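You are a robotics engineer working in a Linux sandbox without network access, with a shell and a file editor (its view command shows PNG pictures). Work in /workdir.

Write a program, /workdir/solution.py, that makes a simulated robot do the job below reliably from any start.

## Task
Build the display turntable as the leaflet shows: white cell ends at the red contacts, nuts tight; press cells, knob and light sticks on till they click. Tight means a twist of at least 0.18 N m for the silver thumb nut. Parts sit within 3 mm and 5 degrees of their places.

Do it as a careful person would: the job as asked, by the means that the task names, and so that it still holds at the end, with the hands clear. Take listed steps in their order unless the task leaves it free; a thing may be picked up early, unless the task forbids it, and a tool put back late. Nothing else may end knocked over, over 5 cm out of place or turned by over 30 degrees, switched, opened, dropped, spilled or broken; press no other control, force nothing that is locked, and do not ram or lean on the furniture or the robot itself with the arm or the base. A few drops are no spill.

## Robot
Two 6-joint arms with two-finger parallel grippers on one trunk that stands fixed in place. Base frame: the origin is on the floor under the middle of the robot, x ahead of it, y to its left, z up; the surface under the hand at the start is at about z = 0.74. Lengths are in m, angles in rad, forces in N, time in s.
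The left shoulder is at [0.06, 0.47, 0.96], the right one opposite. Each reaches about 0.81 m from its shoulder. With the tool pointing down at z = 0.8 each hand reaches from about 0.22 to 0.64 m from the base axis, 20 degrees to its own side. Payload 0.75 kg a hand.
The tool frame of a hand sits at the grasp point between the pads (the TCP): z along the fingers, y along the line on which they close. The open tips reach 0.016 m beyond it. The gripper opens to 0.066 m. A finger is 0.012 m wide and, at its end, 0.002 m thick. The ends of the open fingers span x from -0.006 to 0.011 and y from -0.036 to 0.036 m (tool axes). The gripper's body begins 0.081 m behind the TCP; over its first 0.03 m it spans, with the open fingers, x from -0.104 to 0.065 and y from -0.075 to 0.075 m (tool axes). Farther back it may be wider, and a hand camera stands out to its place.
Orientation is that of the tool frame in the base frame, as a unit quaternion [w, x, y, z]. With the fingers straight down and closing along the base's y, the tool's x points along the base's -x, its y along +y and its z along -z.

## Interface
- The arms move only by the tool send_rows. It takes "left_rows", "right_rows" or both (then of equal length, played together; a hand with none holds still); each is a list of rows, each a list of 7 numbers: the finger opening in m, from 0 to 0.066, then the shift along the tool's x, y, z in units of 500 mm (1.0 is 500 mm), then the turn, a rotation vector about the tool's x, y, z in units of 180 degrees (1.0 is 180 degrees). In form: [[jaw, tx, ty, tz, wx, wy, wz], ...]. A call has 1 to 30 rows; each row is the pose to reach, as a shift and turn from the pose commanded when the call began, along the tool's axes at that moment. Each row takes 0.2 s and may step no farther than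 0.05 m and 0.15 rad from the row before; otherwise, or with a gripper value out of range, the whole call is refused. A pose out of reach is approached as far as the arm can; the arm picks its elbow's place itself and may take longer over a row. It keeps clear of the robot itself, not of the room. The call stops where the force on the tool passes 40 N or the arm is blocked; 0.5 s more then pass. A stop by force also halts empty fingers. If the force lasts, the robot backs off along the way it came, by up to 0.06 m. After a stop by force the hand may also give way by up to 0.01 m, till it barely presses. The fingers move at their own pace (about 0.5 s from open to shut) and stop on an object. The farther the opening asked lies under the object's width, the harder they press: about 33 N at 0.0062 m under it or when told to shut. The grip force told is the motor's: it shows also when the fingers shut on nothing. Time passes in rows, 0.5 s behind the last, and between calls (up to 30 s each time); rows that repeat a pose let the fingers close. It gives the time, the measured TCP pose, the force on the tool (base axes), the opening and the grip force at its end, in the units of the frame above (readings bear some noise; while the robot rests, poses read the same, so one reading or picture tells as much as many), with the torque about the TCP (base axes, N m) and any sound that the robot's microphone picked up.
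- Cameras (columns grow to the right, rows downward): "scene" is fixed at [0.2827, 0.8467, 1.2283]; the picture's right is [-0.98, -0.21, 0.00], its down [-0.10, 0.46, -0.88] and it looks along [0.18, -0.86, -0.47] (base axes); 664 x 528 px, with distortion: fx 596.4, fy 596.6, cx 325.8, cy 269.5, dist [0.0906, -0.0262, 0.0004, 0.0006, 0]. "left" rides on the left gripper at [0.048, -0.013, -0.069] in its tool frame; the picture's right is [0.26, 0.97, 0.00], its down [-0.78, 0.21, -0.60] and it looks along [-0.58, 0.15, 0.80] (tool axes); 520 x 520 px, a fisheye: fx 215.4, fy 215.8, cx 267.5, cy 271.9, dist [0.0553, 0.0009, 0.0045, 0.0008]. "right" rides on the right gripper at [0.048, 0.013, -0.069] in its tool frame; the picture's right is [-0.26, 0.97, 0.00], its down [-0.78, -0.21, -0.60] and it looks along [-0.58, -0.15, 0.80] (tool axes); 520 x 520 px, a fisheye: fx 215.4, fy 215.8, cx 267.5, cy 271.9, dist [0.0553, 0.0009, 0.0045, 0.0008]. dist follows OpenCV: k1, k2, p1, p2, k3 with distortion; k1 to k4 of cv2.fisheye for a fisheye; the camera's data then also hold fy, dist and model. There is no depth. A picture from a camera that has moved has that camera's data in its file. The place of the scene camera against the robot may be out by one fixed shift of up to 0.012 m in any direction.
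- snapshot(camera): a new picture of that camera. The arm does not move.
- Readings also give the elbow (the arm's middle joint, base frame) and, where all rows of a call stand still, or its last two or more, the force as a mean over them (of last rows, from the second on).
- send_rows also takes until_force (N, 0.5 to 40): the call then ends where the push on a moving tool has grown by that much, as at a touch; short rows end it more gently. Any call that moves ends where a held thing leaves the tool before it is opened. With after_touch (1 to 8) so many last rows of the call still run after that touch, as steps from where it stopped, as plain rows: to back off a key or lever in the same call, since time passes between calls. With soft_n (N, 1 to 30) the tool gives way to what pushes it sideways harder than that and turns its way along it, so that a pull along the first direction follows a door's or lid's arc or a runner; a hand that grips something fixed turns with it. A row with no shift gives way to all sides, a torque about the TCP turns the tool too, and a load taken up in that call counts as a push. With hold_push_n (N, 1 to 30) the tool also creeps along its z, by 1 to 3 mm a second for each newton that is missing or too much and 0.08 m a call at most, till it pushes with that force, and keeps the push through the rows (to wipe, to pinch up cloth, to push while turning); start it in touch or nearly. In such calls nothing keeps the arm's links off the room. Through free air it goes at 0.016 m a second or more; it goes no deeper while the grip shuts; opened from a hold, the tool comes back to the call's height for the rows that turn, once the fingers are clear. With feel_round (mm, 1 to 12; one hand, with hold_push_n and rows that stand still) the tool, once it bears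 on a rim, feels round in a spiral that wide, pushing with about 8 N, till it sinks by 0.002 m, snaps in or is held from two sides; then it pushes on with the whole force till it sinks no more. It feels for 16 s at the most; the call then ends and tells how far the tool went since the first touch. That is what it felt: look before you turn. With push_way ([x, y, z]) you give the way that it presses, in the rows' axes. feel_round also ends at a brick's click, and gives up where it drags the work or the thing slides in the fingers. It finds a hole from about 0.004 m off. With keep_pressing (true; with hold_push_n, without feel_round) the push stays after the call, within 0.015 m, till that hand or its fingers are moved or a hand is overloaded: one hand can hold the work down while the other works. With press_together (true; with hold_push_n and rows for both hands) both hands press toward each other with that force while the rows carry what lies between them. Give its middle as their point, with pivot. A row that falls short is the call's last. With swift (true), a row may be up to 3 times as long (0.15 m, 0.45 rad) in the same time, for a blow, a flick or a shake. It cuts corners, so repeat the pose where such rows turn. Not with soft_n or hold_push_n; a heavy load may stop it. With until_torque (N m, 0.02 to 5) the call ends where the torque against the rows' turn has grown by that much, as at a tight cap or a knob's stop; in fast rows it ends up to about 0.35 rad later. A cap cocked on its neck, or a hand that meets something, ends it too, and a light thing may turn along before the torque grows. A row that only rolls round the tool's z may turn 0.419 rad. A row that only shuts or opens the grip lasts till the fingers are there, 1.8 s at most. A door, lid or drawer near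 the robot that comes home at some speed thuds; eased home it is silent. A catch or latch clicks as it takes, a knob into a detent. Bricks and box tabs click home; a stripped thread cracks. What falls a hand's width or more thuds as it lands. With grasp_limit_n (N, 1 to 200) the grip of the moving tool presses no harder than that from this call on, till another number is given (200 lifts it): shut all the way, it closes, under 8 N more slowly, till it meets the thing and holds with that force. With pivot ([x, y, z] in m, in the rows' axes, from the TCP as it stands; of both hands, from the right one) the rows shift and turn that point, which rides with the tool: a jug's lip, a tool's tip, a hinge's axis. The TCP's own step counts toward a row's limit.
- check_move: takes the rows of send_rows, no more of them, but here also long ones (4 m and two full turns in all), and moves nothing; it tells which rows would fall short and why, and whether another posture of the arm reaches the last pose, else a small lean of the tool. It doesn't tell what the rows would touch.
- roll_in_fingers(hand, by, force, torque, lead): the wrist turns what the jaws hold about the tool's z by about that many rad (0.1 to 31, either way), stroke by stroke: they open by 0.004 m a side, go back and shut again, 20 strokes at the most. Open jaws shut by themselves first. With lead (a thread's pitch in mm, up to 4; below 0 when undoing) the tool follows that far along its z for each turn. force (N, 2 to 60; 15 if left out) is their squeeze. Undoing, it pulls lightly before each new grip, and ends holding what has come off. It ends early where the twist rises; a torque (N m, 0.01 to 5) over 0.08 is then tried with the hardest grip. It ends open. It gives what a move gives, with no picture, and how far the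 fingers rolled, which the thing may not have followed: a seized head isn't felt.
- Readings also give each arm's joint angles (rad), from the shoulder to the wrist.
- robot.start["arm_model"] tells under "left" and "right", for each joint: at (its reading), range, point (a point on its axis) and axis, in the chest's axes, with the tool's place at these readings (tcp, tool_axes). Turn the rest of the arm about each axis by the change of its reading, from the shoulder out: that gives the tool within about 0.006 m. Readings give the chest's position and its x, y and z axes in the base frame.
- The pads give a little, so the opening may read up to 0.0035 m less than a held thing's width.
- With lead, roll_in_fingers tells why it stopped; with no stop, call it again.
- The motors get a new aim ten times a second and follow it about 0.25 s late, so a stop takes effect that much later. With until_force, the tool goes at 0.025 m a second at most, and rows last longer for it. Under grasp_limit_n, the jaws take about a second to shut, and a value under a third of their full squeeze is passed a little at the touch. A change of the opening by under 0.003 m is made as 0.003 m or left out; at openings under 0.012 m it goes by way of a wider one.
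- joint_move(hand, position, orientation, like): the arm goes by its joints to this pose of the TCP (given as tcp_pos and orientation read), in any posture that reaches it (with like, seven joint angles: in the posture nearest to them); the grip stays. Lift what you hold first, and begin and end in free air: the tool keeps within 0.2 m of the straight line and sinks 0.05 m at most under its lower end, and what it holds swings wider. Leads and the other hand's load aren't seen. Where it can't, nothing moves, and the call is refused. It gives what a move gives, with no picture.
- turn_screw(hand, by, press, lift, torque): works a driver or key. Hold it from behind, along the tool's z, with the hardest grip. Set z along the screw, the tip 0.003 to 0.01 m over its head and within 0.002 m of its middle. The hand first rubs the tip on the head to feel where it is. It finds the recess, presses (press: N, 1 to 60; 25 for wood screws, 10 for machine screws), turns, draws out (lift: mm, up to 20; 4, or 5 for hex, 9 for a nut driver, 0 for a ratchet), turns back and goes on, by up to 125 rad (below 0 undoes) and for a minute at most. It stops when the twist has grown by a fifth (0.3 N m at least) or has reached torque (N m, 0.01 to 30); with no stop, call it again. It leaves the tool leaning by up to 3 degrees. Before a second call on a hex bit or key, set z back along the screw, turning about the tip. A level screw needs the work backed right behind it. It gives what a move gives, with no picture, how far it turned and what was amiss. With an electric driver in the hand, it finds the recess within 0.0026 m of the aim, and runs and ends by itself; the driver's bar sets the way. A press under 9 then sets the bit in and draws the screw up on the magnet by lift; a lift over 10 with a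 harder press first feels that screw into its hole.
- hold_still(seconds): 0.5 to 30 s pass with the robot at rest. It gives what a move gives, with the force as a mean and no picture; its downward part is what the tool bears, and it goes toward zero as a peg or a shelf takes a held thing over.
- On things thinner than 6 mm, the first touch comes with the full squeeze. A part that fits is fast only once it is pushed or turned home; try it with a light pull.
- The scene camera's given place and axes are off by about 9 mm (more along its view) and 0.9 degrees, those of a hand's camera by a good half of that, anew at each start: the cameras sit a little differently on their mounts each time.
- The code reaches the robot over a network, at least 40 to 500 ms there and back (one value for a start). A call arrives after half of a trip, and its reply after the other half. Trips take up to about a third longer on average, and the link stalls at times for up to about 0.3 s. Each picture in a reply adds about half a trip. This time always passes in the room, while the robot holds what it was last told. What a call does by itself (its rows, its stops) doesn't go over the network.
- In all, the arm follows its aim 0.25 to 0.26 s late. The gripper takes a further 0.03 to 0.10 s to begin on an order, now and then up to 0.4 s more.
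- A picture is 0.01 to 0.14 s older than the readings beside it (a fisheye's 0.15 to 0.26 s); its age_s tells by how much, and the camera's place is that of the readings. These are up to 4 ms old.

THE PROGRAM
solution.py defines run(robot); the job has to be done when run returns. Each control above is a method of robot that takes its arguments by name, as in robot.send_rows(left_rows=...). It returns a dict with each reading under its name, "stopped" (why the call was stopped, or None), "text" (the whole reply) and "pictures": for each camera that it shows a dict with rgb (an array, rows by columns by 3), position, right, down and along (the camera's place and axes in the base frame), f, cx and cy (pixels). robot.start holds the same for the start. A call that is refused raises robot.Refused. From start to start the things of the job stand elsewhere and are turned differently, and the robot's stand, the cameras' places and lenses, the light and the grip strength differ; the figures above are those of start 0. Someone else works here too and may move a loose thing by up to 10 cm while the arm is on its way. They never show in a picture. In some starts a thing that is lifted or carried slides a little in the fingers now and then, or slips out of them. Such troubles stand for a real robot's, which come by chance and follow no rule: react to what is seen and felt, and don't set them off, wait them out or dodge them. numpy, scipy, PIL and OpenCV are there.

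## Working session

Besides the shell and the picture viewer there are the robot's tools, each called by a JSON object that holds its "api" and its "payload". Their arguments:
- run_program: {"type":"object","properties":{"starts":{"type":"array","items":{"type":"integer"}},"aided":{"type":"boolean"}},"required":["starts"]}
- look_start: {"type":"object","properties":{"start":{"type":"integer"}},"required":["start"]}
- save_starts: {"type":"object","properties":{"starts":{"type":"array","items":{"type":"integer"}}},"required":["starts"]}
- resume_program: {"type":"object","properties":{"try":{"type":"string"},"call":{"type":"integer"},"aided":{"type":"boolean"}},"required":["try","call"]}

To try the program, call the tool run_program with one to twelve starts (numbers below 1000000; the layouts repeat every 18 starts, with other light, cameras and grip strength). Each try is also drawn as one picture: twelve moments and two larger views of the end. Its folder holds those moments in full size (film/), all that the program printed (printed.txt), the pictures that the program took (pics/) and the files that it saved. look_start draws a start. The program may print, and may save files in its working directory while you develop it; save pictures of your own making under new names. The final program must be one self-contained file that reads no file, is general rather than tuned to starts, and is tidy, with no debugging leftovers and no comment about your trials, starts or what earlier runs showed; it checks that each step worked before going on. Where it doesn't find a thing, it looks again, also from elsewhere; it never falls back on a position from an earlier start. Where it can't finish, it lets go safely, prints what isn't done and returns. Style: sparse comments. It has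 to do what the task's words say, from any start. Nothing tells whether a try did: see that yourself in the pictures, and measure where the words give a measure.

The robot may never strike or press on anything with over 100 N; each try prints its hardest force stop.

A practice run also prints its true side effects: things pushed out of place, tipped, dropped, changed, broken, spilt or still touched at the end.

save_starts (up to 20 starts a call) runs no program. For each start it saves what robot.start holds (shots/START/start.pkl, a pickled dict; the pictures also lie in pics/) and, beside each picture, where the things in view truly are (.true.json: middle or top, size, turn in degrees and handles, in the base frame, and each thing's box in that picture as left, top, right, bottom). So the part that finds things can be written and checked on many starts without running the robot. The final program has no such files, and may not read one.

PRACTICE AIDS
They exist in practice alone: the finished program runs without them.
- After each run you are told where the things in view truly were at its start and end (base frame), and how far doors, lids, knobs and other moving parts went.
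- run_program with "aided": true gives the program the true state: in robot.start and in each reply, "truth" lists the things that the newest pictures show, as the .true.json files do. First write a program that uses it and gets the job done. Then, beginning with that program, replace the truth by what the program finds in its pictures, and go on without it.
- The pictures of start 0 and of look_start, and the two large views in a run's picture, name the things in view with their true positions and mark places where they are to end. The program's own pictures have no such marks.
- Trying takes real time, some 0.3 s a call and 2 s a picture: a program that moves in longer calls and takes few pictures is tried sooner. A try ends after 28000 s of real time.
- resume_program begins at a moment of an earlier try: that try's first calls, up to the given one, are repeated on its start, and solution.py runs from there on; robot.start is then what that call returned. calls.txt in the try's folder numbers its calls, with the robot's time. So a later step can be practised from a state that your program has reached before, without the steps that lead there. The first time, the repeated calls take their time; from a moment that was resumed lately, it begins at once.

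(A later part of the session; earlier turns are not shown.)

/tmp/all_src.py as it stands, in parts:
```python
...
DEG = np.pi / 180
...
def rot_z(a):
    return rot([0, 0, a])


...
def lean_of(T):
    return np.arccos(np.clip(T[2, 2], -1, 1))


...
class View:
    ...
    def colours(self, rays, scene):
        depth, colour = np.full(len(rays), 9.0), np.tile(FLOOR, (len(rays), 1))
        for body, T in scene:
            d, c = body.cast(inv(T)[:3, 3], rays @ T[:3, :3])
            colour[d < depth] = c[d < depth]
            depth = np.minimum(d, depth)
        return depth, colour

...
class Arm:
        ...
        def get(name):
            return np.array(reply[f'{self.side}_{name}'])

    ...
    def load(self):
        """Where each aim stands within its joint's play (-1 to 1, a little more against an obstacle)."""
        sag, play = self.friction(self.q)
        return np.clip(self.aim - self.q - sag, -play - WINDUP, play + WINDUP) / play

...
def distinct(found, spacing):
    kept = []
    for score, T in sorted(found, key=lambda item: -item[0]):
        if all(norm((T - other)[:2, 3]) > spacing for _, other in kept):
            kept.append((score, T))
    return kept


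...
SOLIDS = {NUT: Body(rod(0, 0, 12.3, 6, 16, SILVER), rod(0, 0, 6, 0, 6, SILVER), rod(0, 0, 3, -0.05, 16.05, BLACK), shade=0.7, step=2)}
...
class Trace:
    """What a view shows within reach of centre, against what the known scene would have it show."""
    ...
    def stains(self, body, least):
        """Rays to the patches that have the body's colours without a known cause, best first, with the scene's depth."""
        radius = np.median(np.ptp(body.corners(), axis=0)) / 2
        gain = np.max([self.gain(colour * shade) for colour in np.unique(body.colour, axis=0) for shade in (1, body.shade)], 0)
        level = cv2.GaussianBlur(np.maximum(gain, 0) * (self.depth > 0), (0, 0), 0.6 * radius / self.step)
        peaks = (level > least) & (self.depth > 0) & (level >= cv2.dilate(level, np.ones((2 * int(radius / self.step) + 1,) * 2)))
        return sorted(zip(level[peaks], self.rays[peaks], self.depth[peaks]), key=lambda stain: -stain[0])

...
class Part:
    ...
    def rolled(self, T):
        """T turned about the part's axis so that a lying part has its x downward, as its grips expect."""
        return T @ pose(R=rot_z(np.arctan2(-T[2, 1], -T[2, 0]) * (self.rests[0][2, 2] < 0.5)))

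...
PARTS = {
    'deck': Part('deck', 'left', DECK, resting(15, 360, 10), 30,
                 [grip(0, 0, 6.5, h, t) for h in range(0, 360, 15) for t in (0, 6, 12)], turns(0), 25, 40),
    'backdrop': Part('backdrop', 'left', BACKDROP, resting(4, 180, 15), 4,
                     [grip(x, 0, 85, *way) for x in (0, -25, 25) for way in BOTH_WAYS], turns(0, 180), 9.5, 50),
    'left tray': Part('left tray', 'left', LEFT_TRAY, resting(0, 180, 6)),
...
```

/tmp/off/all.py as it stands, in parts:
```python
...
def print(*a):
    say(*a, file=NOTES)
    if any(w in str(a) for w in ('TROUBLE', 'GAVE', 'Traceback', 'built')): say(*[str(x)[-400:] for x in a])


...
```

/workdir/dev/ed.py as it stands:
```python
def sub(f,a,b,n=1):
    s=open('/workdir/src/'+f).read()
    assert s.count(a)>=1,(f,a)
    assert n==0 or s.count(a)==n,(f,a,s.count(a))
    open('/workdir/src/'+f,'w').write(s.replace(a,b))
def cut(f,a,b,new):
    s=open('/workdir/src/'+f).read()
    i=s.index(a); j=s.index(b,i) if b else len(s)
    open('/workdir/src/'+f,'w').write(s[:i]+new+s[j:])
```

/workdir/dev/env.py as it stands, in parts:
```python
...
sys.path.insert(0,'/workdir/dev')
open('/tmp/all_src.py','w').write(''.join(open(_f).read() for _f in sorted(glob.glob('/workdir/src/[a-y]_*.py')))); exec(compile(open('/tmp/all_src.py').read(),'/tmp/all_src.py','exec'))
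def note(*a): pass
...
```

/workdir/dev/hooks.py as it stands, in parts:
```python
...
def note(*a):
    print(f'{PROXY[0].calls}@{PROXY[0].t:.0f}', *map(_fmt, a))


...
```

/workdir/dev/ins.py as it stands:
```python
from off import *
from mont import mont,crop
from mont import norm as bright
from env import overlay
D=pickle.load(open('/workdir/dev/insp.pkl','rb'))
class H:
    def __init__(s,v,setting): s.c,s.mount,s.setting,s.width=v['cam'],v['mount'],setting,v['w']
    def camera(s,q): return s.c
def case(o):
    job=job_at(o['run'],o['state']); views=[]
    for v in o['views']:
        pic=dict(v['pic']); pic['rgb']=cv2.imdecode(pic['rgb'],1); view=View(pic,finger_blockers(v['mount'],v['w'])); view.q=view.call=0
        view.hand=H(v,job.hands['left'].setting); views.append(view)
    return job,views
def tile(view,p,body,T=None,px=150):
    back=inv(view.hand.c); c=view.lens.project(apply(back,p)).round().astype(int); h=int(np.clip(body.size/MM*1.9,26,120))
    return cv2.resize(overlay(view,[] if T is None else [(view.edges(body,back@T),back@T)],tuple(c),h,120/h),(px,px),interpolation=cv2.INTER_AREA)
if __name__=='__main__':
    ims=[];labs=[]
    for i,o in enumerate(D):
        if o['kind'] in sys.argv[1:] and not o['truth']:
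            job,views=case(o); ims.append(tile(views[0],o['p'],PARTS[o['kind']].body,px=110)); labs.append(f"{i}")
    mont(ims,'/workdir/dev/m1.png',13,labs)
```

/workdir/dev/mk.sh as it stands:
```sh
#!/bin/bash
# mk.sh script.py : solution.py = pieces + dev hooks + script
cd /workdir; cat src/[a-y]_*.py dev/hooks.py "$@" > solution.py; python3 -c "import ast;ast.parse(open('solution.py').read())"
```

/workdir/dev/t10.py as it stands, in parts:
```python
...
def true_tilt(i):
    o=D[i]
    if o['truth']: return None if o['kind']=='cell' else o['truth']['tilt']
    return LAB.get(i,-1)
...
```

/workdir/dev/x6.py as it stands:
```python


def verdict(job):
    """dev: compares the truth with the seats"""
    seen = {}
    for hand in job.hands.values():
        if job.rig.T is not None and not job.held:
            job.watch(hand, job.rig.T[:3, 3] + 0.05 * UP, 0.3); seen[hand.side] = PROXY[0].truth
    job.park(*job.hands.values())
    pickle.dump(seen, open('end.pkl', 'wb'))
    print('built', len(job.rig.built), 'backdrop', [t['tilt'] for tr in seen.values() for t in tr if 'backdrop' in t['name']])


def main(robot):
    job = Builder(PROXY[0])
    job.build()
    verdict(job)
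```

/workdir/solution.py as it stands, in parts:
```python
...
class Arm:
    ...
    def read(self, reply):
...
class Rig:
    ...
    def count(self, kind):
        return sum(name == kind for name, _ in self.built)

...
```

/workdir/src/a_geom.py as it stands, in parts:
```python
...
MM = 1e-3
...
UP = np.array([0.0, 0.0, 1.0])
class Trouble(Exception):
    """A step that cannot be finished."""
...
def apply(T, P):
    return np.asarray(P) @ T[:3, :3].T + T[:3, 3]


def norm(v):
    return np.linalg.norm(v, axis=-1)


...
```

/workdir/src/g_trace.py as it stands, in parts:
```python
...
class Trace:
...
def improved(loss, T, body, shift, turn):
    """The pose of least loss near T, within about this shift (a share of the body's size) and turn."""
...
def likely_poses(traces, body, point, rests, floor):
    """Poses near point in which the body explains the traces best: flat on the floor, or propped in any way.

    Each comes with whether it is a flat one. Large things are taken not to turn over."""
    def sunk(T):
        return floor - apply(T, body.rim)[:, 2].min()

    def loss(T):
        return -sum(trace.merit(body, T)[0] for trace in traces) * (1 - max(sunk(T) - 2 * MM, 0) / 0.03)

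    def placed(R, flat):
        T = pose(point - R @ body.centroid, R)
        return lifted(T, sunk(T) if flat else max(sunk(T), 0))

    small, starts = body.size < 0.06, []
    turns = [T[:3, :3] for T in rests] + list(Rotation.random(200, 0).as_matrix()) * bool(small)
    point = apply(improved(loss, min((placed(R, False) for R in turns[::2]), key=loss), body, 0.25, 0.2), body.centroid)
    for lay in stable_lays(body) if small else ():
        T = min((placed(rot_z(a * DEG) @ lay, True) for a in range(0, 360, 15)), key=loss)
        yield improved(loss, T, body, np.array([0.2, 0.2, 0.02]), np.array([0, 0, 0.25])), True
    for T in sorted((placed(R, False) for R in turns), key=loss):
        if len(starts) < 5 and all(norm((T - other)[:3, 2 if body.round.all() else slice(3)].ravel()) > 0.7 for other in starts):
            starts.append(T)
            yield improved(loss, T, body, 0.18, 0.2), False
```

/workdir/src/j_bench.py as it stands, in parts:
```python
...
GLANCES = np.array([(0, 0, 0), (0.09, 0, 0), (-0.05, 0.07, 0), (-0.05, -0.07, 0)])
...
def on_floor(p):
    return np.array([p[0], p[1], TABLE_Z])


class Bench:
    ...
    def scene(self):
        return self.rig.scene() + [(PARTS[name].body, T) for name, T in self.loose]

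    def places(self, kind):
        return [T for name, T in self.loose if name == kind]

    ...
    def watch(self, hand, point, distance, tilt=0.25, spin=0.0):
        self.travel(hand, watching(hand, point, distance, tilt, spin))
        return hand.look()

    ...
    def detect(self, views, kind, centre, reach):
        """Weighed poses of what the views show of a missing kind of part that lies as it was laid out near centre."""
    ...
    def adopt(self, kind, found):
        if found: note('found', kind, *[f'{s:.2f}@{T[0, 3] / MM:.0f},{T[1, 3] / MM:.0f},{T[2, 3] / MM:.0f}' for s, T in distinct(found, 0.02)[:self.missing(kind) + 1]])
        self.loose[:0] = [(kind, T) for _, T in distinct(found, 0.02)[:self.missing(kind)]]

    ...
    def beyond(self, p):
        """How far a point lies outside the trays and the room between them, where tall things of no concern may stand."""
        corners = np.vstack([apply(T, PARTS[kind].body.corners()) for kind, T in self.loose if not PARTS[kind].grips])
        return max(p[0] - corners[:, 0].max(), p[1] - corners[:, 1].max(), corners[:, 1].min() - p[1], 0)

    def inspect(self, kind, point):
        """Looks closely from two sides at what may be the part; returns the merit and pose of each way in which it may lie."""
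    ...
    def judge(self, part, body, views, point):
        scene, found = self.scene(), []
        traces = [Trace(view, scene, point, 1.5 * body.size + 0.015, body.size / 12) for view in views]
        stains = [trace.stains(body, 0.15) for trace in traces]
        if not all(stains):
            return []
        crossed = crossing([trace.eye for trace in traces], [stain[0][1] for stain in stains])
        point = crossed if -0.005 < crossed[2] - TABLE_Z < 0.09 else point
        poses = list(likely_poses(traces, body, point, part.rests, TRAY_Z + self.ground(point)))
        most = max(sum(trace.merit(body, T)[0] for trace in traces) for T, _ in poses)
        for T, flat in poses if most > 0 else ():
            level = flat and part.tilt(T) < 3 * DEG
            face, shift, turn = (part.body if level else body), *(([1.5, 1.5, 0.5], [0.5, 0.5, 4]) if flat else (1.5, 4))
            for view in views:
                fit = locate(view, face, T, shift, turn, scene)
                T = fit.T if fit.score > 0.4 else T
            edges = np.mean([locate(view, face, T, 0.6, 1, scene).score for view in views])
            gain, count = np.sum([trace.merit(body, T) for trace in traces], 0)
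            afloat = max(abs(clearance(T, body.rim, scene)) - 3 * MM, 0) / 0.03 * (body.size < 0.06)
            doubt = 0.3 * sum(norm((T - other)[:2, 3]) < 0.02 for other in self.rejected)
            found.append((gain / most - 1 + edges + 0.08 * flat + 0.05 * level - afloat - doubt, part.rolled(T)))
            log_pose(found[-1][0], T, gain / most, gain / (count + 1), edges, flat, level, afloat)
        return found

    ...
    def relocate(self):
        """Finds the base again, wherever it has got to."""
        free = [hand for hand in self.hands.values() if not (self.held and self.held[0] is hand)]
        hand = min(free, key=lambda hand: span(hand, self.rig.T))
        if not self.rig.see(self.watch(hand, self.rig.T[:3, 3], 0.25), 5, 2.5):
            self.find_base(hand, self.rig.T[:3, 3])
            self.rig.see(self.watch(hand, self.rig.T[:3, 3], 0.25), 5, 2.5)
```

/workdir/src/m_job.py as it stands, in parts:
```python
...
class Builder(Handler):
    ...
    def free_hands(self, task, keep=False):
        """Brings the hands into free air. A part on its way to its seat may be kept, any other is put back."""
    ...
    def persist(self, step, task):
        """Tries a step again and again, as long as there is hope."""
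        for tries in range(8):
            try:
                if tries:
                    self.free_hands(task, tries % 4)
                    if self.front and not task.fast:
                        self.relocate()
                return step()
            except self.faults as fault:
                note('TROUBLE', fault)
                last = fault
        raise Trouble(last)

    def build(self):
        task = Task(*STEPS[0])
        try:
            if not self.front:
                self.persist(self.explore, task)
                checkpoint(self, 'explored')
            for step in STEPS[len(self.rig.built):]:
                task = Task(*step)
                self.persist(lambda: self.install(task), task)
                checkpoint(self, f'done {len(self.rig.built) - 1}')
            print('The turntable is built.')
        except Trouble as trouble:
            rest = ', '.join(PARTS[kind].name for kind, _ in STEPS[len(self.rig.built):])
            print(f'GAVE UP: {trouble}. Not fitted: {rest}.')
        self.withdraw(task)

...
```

```bash
cd /workdir/dev; python3 - <<'E'
from ed import *
sub('g_trace.py','''        T = min((placed(rot_z(a * DEG) @ lay, True) for a in range(0, 360, 15)), key=loss)
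        yield improved(loss, T, body, np.array([0.2, 0.2, 0.02]), np.array([0, 0, 0.25])), True
''','''        best = min((rot_z(a * DEG) @ lay for a in range(0, 360, 15)), key=lambda R: loss(placed(R, True)))
        for R in best, rot_z(np.pi) @ best:
            yield improved(loss, placed(R, True), body, np.array([0.2, 0.2, 0.02]), np.array([0, 0, 0.25])), True
''')
E
OMP_NUM_THREADS=1 python3 t10.py motor,nut,knob,stick,wheel 3; python3 - <<'E'
from t10 import *
R=pickle.load(open('/workdir/dev/res.pkl','rb'))
for we in (0.5,1,1.5):
  for wf in (0.08,0.15,0.25,0.35):
    bad=[]
    for i,ps in R.items():
        tt=true_tilt(i)
        if tt==-1 or not ps: continue
        p=max(ps,key=lambda p:p[0]+(wf-0.08)*p[5]+(we-1)*p[4])
        got=lean_of(p[1])/DEG; err=abs(got-(90 if tt is None else tt))
        if D[i]['kind']=='wheel': err=min(err,abs(180-got-tt))
        if err>15: bad.append(i)
    print(we,wf,len(bad),sorted(bad))
E
```

```text
nut 4:28>0!! 0.40g0.9 | 9:0>0 1.09g1.2 | 10:0>0 1.00g1.1 | 11:90>0!! 0.93g1.0 | 35:30>34 0.73g1.2 | 36:0>0 1.08g1.3 | 111:47>87!! 0.39g1.1 | 113:180>180 0.94g1.2 | 114:90>79 0.48g0.6 | 116:0>0 0.96g1.1 | 172:47>90!! 0.20g0.5  NEG - 162:0.26g0.3 165:-0.13g0.2 168:-0.34g0.2 171:0.41g0.1
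wheel 12:90>90 0.90g1.8 | 37:90>90 0.98g1.8 | 117:0>180 0.96g1.7 | 118:90>90 1.11g1.9 | 173:90>90 0.77g1.8  NEG 
stick 14:0>0 0.88g0.9 | 70:0>0 0.34g0.1 | 143:0>0 1.09g0.9 | 184:90>98 -0.39g0.4  NEG - 183:-0.41g1.0 186:0.05g0.6 -
motor 18:90>91 0.54g1.3 | 23:0>0 0.95g1.2 | 24:0>0 0.92g1.2 | 25:90>90 0.60g1.2 | 82:124>158!! 0.43g1.2 | 83:0>0 0.92g1.0 | 89:90>91 0.58g1.3 | 91:167>167 0.90g1.8 | 96:90>142!! 0.15g1.2 | 145:127>165!! 0.40g1.2 | 148:112>123 0.36g1.0 | 151:167>167 0.84g1.5 | 152:0>0 0.97g1.3 | 153:90>90 0.68g1.2 | 156:0>0 0.96g1.3 | 192:90>90 0.52g1.3 | 193:167>167 0.93g2.0 | 194:90>90 0.59g1.3 | 198:0>0 0.99g1.3 | 199:90>90 0.58g1.2 | 203:0>0 1.01g1.3 | 205:90>90 0.53g1.2 | 207:167>167 0.89g2.0  NEG - 84:0.62g1.1 87:-0.62g0.4 - 99:-0.03g0.7 102:0.23g1.1 105:0.02g0.9 147:0.44g1.2 - - - 204:-0.40g0.4
knob 13:0>0 0.78g0.9 | 39:0>0 0.88g0.8 | 59:0>0 0.95g0.9 | 60:90>35!! 0.57g1.1 | 62:0>0 0.66g0.1 | 63:0>0 0.91g0.8 | 119:90>90 0.54g1.0 | 123:90>36!! 0.59g1.1 | 125:90>90 0.59g1.1 | 174:0>0 0.88g1.1  NEG - - - - - 129:-0.25g0.1 135:0.15g1.0 177:0.12g0.1 180:-0.11g1.0
time 8.183862743607486
0.5 0.08 11 [4, 11, 60, 82, 96, 111, 119, 123, 125, 145, 172]
0.5 0.15 13 [4, 11, 35, 60, 82, 96, 111, 119, 123, 125, 145, 148, 172]
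0.5 0.25 15 [4, 11, 31, 35, 60, 77, 79, 82, 108, 111, 119, 125, 145, 148, 172]
0.5 0.35 17 [4, 11, 28, 31, 35, 60, 77, 79, 80, 82, 108, 111, 119, 125, 145, 148, 172]
1 0.08 9 [4, 11, 60, 82, 96, 111, 123, 145, 172]
1 0.15 8 [4, 11, 60, 82, 96, 111, 145, 172]
1 0.25 8 [4, 11, 60, 82, 111, 145, 148, 172]
1 0.35 8 [4, 11, 60, 82, 111, 145, 148, 172]
1.5 0.08 10 [4, 11, 60, 62, 82, 96, 111, 145, 172, 173]
1.5 0.15 6 [4, 11, 60, 82, 111, 145]
1.5 0.25 6 [4, 11, 60, 82, 111, 145]
1.5 0.35 7 [4, 11, 60, 82, 111, 145, 148]
```

```bash
cd /workdir; sed -n '/def search/,/def relocate/p' dev/src_048/j_bench.py; cat dev/hooks.py | cut -c1-180 | head -150; cat dev/drops.py | head -5; ls runs | tail -12
```

```text
    def search(self, kind, near):
        """Looks for a part around near, then on its tray and around the base, each time from another side."""
        part, base, found = PARTS[kind], self.rig.T[:3, 3], []
        seats = [lifted(self.rig.T @ at, part.entry / 2) for name, at in STEPS[len(self.rig.built):] if name == kind]
        for aside, spin in zip(GLANCES, (0, 0, 0.9, -0.9)):
            for centre in near + aside, self.places(f'{part.side} tray')[0][:3, 3] + aside, base + aside:
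                view = self.watch(self.hands['left' if centre[1] > 0 else 'right'], on_floor(centre), 0.28, 0.25, spin)
                found += self.detect([view], kind, centre, 0.19)
                if norm((centre - base)[:2]) < 0.15:
                    found += self.detect([view], kind, base, 0.11, 0.046) if self.rig.count('deck') else []
                    found += [item for T in seats for item in self.weigh(view, part.body, T, [2, 2, part.entry / 2 / MM], 1.5)]
                if any(score > 0.85 for score, _ in found):
                    return self.adopt(kind, found)
            if any(score > 0.5 for score, _ in found):
                break
        if not found:
            raise Trouble(f'the {part.name} is nowhere to be seen')
        self.adopt(kind, found)

    def relocate(self):


# ================================================================ DEV ONLY
import pickle, time, io, os, traceback
NOTES = open('notes.txt', 'w', buffering=1)
say = print


def print(*a):
    say(*a, file=NOTES)
    if any(w in str(a) for w in ('TROUBLE', 'GAVE', 'Traceback', 'built')): say(*[str(x)[-400:] for x in a])


np.set_printoptions(precision=2, suppress=True, linewidth=220)


def _fmt(a):
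    if isinstance(a, (float, np.floating)):
        return f'{a:.3g}' if abs(a) < 100 else f'{a:.0f}'
    if isinstance(a, np.ndarray):
        return '[' + ' '.join(_fmt(float(x)) if abs(x) < 0.95 and a.size < 3 else f'{x:.1f}' for x in a.ravel()) + ']'
    if isinstance(a, (list, tuple)):
        return '(' + ' '.join(map(_fmt, a)) + ')'
    return str(a)


class Proxy:
    def __init__(self, robot, calls=0):
        self.robot, self.start, self.Refused, self.calls, self.t = robot, robot.start, robot.Refused, calls, 0
        self.truth = robot.start.get('truth', [])
        self.last = robot.start

    def __getattr__(self, name):
        def call(**k):
            o = getattr(self.robot, name)(**k)
            self.calls += 1
            self.t = o.get('t', self.t)
            self.last = o
            if o.get('truth'):
                self.truth = o['truth']
            txt = o.get('text', '')
            extra = [l for l in txt.split('\n') if l and not any(l.startswith(x) for x in ('t:', 'left_', 'right_', 'chest')) and 'joints allow' not in l]
            key = (name, ''.join(c for c in ' '.join(extra) if not c.isdigit() and c not in '-.'))
            if name != 'snapshot' and (o.get('stopped') or extra):
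                print(f'   #{self.calls} {name}:', ' | '.join(extra)[:300])
            SEEN.add(key)
            return o
        return call


PROXY, SEEN = [None], set()
LOG = []


def note(*a):
    print(f'{PROXY[0].calls}@{PROXY[0].t:.0f}', *map(_fmt, a))


_locate = locate


def locate(view, body, T, shift, turn, others=(), axes=np.eye(3)):
    f = _locate(view, body, T, shift, turn, others, axes)
    name = next((k for k, v in globals().items() if v is body), '?')
    LOG.append(dict(call=view.call, name=name, prior=T, T=f.T, seen=f.seen, score=f.score, count=f.count, shift=shift, turn=turn,
                    others=[(next((k for k, v in globals().items() if v is b), '?'), at) for b, at in others]))
    return f


def log_fit(view, body, f, others):
    name = next((k for k, v in globals().items() if v is body), '?')
    LOG.append(dict(call=view.call, name=name, T=view.hand.camera(view.q) @ f.T, seen=f.T, score=f.score, count=f.count,
                    others=[(next((k for k, v in globals().items() if v is b), '?'), at) for b, at in others]))


_look = Hand.look
VIEWS = {}


def _dev_look(self):
    v = _look(self)
    v.call = PROXY[0].calls
    pic = PROXY[0].last['pictures'][self.side]
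    VIEWS[v.call] = dict(side=self.side, pic={k: (cv2.imencode('.png', x)[1] if k == 'rgb' else x) for k, x in pic.items()}, q=v.q,
                         cam=self.camera(v.q), mount=self.mount, w=self.width, truth=PROXY[0].truth)
    return v


Hand.look = _dev_look


def _flat(o, memo):
    if isinstance(o, Proxy): return ('@', 'robot')
    if isinstance(o, type): return None
    if isinstance(o, Part): return ('@', 'part', next(k for k, v in PARTS.items() if v is o))
    if isinstance(o, Body): return ('@', 'body', next(k for k, v in globals().items() if v is o))
    if isinstance(o, (Hand, Rig, Bench, Fit, View, Task)):
        if id(o) in memo: return ('@', 'ref', id(o))
        memo.add(id(o))
        d = dict(hand=o.hand, q=o.q) if isinstance(o, View) else o.__dict__
        return ('@', 'obj', id(o), type(o).__name__, {k: _flat(v, memo) for k, v in d.items()})
    if isinstance(o, (list, tuple)): return type(o)(_flat(x, memo) for x in o)
    if isinstance(o, dict): return {k: _flat(v, memo) for k, v in o.items()}
    return o


def _unflat(o, memo):
    if isinstance(o, tuple) and len(o) > 1 and isinstance(o[0], str) and o[0] == '@':
        if o[1] == 'robot': return PROXY[0]
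        if o[1] == 'part': return PARTS[o[2]]
        if o[1] == 'body': return globals()[o[2]]
        if o[1] == 'ref': return memo[o[2]]
        x = memo[o[2]] = object.__new__(globals()[o[3]])
        for k, v in o[4].items(): x.__dict__[k] = _unflat(v, memo)
        return x
    if isinstance(o, (list, tuple)): return type(o)(_unflat(x, memo) for x in o)
    if isinstance(o, dict): return {k: _unflat(v, memo) for k, v in o.items()}
    return o


def checkpoint(job, label='', task=None):
    job.dev_task = task
    pickle.dump(_flat(job, set()), open(f'state_{PROXY[0].calls}.pkl', 'wb'))
    print(f'== {PROXY[0].calls} t={PROXY[0].t:.0f} {label}')


def restore(robot, folder, call):
    PROXY[0] = Proxy(robot, call)
    job = _unflat(pickle.load(open(f'/workdir/runs/{folder}/state_{call}.pkl', 'rb')), {})
    job.faults = Trouble, robot.Refused, np.linalg.LinAlgError
    return job


def truths(name, truth=None):
    return [t for t in (truth or PROXY[0].truth) if t['name'] == name]


def run(robot):
    PROXY[0] = Proxy(robot)
    try:
        main(robot)
    except Exception:
        print(traceback.format_exc()[-900:])
    pickle.dump((LOG, VIEWS), open('log.pkl', 'wb')); pickle.dump(MOVES, open('moves.pkl', 'wb'))


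def take(job, i):
    kind, at = STEPS[i]; part = PARTS[kind]; hand = job.hands[part.side]
    at = job.fetch(kind, at)
    return hand, part, at
from ev import *
def drops(pattern='048_*'):
    out=[]
    for f in sorted(glob.glob(f'/workdir/runs/{pattern}/notes.txt')):
        run=f.split('/')[-2]
046_start0
047_start0
048_start20
048_start21
048_start22
048_start25
048_start29
048_start32
049_start20
049_start21
049_start22
049_start23
```

```bash
cd /workdir/dev; python3 - <<'E'
from ed import *
cut('j_bench.py',"    def search(self, kind, near):","    def relocate",'''    def suspects(self, view, body, standing, centre):
        """Points at which a view shows what may be the body: the best of its standing poses, then patches of its colours."""
        trace = Trace(view, self.scene(), on_floor(centre) + 0.015 * UP, 0.22, 2 * MM)
        return ([apply(T, body.centroid) for merit, T in distinct(standing, 0.02)[:1] if merit > 0.75]
                + [trace.eye + ray * (depth - min(body.size / 2, 0.015)) for _, ray, depth in trace.stains(body, 0.35) if depth < 9])

    def search(self, kind, near):
        """Looks for a part around near, then on its tray and around the base, each time from another side."""
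        part, base, found, seen = PARTS[kind], self.rig.T[:3, 3], [], []
        body = SOLIDS.get(part.body, part.body)
        for aside, spin, margin in zip(GLANCES, (0, 0, 0.9, -0.9), (0.03, 0.08, 0.12, 0.12)):
            for centre in near + aside, self.places(f'{part.side} tray')[0][:3, 3] + aside, base + aside:
                view = self.watch(self.hands['left' if centre[1] > 0 else 'right'], on_floor(centre), 0.3, 0.25, spin)
                standing = self.detect([view], kind, centre, 0.19)
                found += standing * (body.size > 0.06)
                points = [p for p in self.suspects(view, body, standing, centre) if self.beyond(p) < margin]
                for _ in range(2):
                    points = [p for p in points if all(norm(p - other) > body.size for other in seen)]
                    if points and all(merit < 0.55 for merit, _ in found):
                        note('  suspect', kind, points[0] / MM, len(points), len(standing))
                        seen.append(points[0])
                        found += self.inspect(kind, points[0])
                if any(merit > 0.55 for merit, _ in found):
                    return self.adopt(kind, found)
            if any(merit > 0.25 for merit, _ in found):
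                return self.adopt(kind, found)
        if all(merit < 0 for merit, _ in found):
            raise Lost(f'the {part.name} is nowhere to be seen')
        self.adopt(kind, found)

''')
sub('j_bench.py',"found.append((gain / most - 1 + edges + 0.08 * flat + 0.05 * level - afloat - doubt, part.rolled(T)))","found.append((edges + 0.7 * (gain / most - 1 - afloat) + 0.12 * flat + 0.04 * level - doubt, part.rolled(T)))")
cut('m_job.py',"        for tries in range(8):\n            try:\n                if tries:\n                    self.free_hands(task, tries % 4)","    def build",'''        tries = 0
        while tries < 8:
            try:
                if tries:
                    self.free_hands(task, tries % 4)
                    if self.front and not task.fast:
                        self.relocate()
                return step()
            except self.faults as fault:
                note('TROUBLE', fault)
                tries, last = tries + (4 if isinstance(fault, Lost) else 1), fault
        raise Trouble(last)

''')
E
grep -n "class Trouble" -A8 ../src/*.py; sed -n 150,233p hooks.py | cut -c1-200; cat ../src/a_geom.py | head -30
```

```text
../src/a_geom.py:15:class Trouble(Exception):
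../src/a_geom.py-16-    """A step that cannot be finished."""
../src/a_geom.py-17-
../src/a_geom.py-18-
../src/a_geom.py-19-class Stopped(Trouble):
../src/a_geom.py-20-    """A move that the robot broke off."""
../src/a_geom.py-21-
../src/a_geom.py-22-
../src/a_geom.py-23-# ---------------------------------------------------------------- geometry
    return hand, part, at


MOVES = []
_play = play


def play(plans, **k):
    before = {a: (a.q.copy(), a.aim.copy()) for a in plans}
    ok = _play(plans, **k)
    for a in plans:
        MOVES.append(dict(call=PROXY[0].calls, t=PROXY[0].t, side=a.side, q0=before[a][0], aim0=before[a][1], aims=np.array(plans[a]), q=a.q.copy(), ok=ok,
                          force=a.force, torque=a.torque, w=a.width, offset=a.offset))
    return ok


def said(n=400):
    txt = PROXY[0].last.get('text', '')
    print('   >', ' | '.join(l for l in txt.split('\n') if l and not any(l.startswith(x) for x in ('t:', 'left', 'right', 'chest')))[:n])


def tell(name, side):
    o = PROXY[0].snapshot(camera=side)
    print('   truth', [(t['centre'], t['tilt'], t['yaw']) for t in o['truth'] if t['name'] == name])


def finish(job, i, hand, part, at):
    job.check(hand, part, at); job.rig.built.append((STEPS[i][0], at)); checkpoint(job, f'done {i}')


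def catch_up(job, folder, call):
    """after restore from an earlier checkpoint: take the arms' state at this call"""
    PROXY[0].calls = call
    for m in pickle.load(open(f'/workdir/runs/{folder}/moves.pkl', 'rb')):
        if m['call'] <= call:
            h = job.hands[m['side']]; h.aim = m['aims'][-1]; h.q = m['q']
    for h in job.hands.values():
        if f'{h.side}_tcp_pos' in PROXY[0].start: h.read(PROXY[0].start)


INJECT = dict(share=None)
_play2 = play


def play(plans, **k):
    """dev: lets go of the part partway through the next long move"""
    share = INJECT['share']
    if share is None or len(plans) > 1 or len(next(iter(plans.values()))) < INJECT.get('least', 6):
        return _play2(plans, **k)
    INJECT['share'] = None
    (arm, aims), = plans.items()
    n = max(min(int(share * len(aims)), len(aims) - 2), 0)
    if n > 26:
        _play2({arm: aims[:n - 26]}); aims, n = aims[n - 26:], 26
    rows = arm.rows(aims[:n + 2])
    arm.jaw = min(arm.width + 0.008, OPEN)
    for r in rows[n:]: r[0] = float(arm.jaw)
    arm.read(arm.robot.send_rows(**{f'{arm.side}_rows': rows})); arm.aim = aims[:n + 2][-1]
    raise Stopped(f'INJECTED at {n} of {len(aims)}')


NAMES = dict(motor='gear motor', cell='round cell', orange='orange gear', blue='blue gear', green='green gear', deck='plywood deck', nut='silver thumb nut',
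             wheel='red wheel', knob='speed knob', platter='round platter', stick='light stick', backdrop='green backdrop')


_adopt = Bench.adopt


def _dev_adopt(self, kind, found):
    _adopt(self, kind, found)
    if self.front and found:
        T = max(found, key=lambda f: f[0])[1]; c = apply(T, PARTS[kind].body.middle)
        ts = sorted(truths(NAMES[kind]), key=lambda t: norm(np.array(t['centre']) - c))
        note('ADOPT', kind, c / MM, 'tilt', lean_of(T) / DEG, *(('true off', (c - ts[0]['centre']) / MM, 'tilt', ts[0]['tilt']) if ts else ()))


Bench.adopt = _dev_adopt


POSES = []


def log_pose(*a):
    POSES.append(a)
from functools import cached_property

import cv2
import numpy as np
from scipy import fft
from scipy.optimize import least_squares
from scipy.spatial import ConvexHull
from scipy.spatial.transform import Rotation

MM = 1e-3
DEG = np.pi / 180
UP = np.array([0.0, 0.0, 1.0])


class Trouble(Exception):
    """A step that cannot be finished."""


class Stopped(Trouble):
    """A move that the robot broke off."""


# ---------------------------------------------------------------- geometry

def rot(v):
    return Rotation.from_rotvec(np.array(v, float)).as_matrix()


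def rotvec(R):
    return Rotation.from_matrix(R).as_rotvec()
```

```bash
cd /workdir/dev; python3 - <<'E'
from ed import *
sub('a_geom.py','''class Stopped(Trouble):''','''class Lost(Trouble):
    """A part that a whole search has not found."""


class Stopped(Trouble):''')
s=open('hooks.py').read()
s=s.replace("""            self.calls += 1
""","""            self.calls += 1
            if time.time() - T0 > CAP[0]:
                CAP[0] = 1e9; raise TimeUp('dev time cap')
""").replace("class Proxy:","T0, CAP = time.time(), [3000]\n\n\nclass TimeUp(Exception):\n    pass\n\n\nclass Proxy:")
open('hooks.py','w').write(s)
E
cat > strip.py <<'E'
"""src -> final single file"""
import glob,re,ast,sys
text=''.join(open(f).read() for f in sorted(glob.glob('/workdir/src/[a-y]_*.py')))
drop=re.compile(r"\s*(note\(|log_fit\(|log_pose\(|checkpoint\(|if found: note\(|before = self\.rig\.T$|over = axes @|p[0-3] = hand\.tool$|.*# dev$)")
text='\n'.join(l for l in text.split('\n') if not drop.match(l)).replace('GAVE UP','Giving up')
tree=ast.parse(text)
import builtins
bound={n.id for n in ast.walk(tree) if isinstance(n,ast.Name) and isinstance(n.ctx,ast.Store)}|{n.name for n in ast.walk(tree) if isinstance(n,(ast.FunctionDef,ast.ClassDef,ast.ExceptHandler))}
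bound|={n.arg for n in ast.walk(tree) if isinstance(n,ast.arg)}|{(a.asname or a.name) for n in ast.walk(tree) if isinstance(n,(ast.Import,ast.ImportFrom)) for a in n.names}
used={n.id for n in ast.walk(tree) if isinstance(n,ast.Name) and isinstance(n.ctx,ast.Load)}|{n.attr for n in ast.walk(tree) if isinstance(n,ast.Attribute) and isinstance(n.ctx,ast.Load)}
names={n.id for n in ast.walk(tree) if isinstance(n,ast.Name) and isinstance(n.ctx,ast.Load)}
print('undefined',names-bound-set(dir(builtins)),'unused',bound-used-{'_','run','__init__'},'lines',text.count('\n'),'longest',max(map(len,text.split('\n'))))
open(sys.argv[1] if len(sys.argv)>1 else '/workdir/solution.py','w').write(text)
E
python3 strip.py /tmp/final.py; cat t8.py; OMP_NUM_THREADS=1 timeout 500 python3 t8.py 044_start1 2>&1 | tail -20; ls ../runs | grep 044
```

```text
undefined set() unused {'doubt_at', '__len__'} lines 2142 longest 145
"""re-run logged locate fits; prints mean score/count/pose change by body"""
from ev import *
import collections
res=collections.defaultdict(list)
for run in sys.argv[1:]:
    R=Run(run); n=collections.Counter(); cache={}
    for l in R.LOG:
        if 'prior' not in l or l['name']=='?' or l['score']<0.5 or l['call']<min(R.st): continue
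        n[l['name']]+=1
        if n[l['name']]>8: continue
        if l['call'] not in cache: cache={l['call']:R.view(l['call'])[0]}
        f=locate(cache[l['call']],globals()[l['name']],l['prior'],l['shift'],l['turn'],bodies(l['others']))
        res[l['name']].append((l['score'],f.score,l['count'],f.count,norm((f.T-l['T'])[:3,3])/MM))
for k,v in res.items(): v=np.array(v); print(f'{k:12s}',len(v),v.mean(0),'max d',v[:,4].max().round(2),'min ds',(v[:,1]-v[:,0]).min().round(2))
Traceback (most recent call last):
  File "/workdir/dev/t8.py", line 6, in <module>
    R=Run(run); n=collections.Counter(); cache={}
  File "/workdir/dev/ev.py", line 13, in __init__
    s.dir=glob.glob(f'/workdir/runs/{run}')[0]; s.LOG,s.V=load(run)
          ~~~~~~~~~~~~~~~~~~~~~~~~~~~~~~~~~^^^
IndexError: list index out of range
044_start0
044_start10
044_start11
044_start2
044_start7
044_start8
```

```bash
cd /workdir/dev; OMP_NUM_THREADS=1 timeout 500 python3 t8.py 044_start0 044_start10 2>&1 | tail -20; grep -n "doubt_at" ../src/*.py; ./mk.sh dev/x6.py
```

```text
MOTOR        4 [  0.79   0.78 167.   158.5    0.13] max d 0.41 min ds -0.06
BASE         16 [  0.75   0.76 751.   749.81   0.04] max d 0.13 min ds -0.0
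CELL         4 [ 0.88  0.89 99.5  99.5   0.06] max d 0.08 min ds 0.01
ORANGE_GEAR  4 [ 0.67  0.68 74.5  74.75  0.03] max d 0.09 min ds 0.0
BLUE_GEAR    4 [ 0.7   0.73 87.5  90.    0.11] max d 0.23 min ds -0.01
GREEN_GEAR   4 [ 0.67  0.69 90.75 91.75  0.11] max d 0.24 min ds -0.01
DECK         4 [  0.85   0.85 587.25 584.     0.  ] max d 0.01 min ds 0.0
NUT          16 [ 0.81  0.81 44.56 44.62  0.27] max d 1.48 min ds -0.08
WHEEL        16 [ 0.87  0.88 39.88 38.31  0.26] max d 0.87 min ds -0.1
KNOB         2 [ 0.66  0.66 39.   39.    0.  ] max d 0.0 min ds 0.0
PLATTER      4 [  0.89   0.89 101.   101.     0.  ] max d 0.0 min ds 0.0
STICK        4 [  0.85   0.8  105.   112.5    0.03] max d 0.05 min ds -0.07
BACKDROP     16 [  0.84   0.82 113.   112.     0.95] max d 4.09 min ds -0.08
../src/c_vision.py:184:    def doubt_at(self, point):
```

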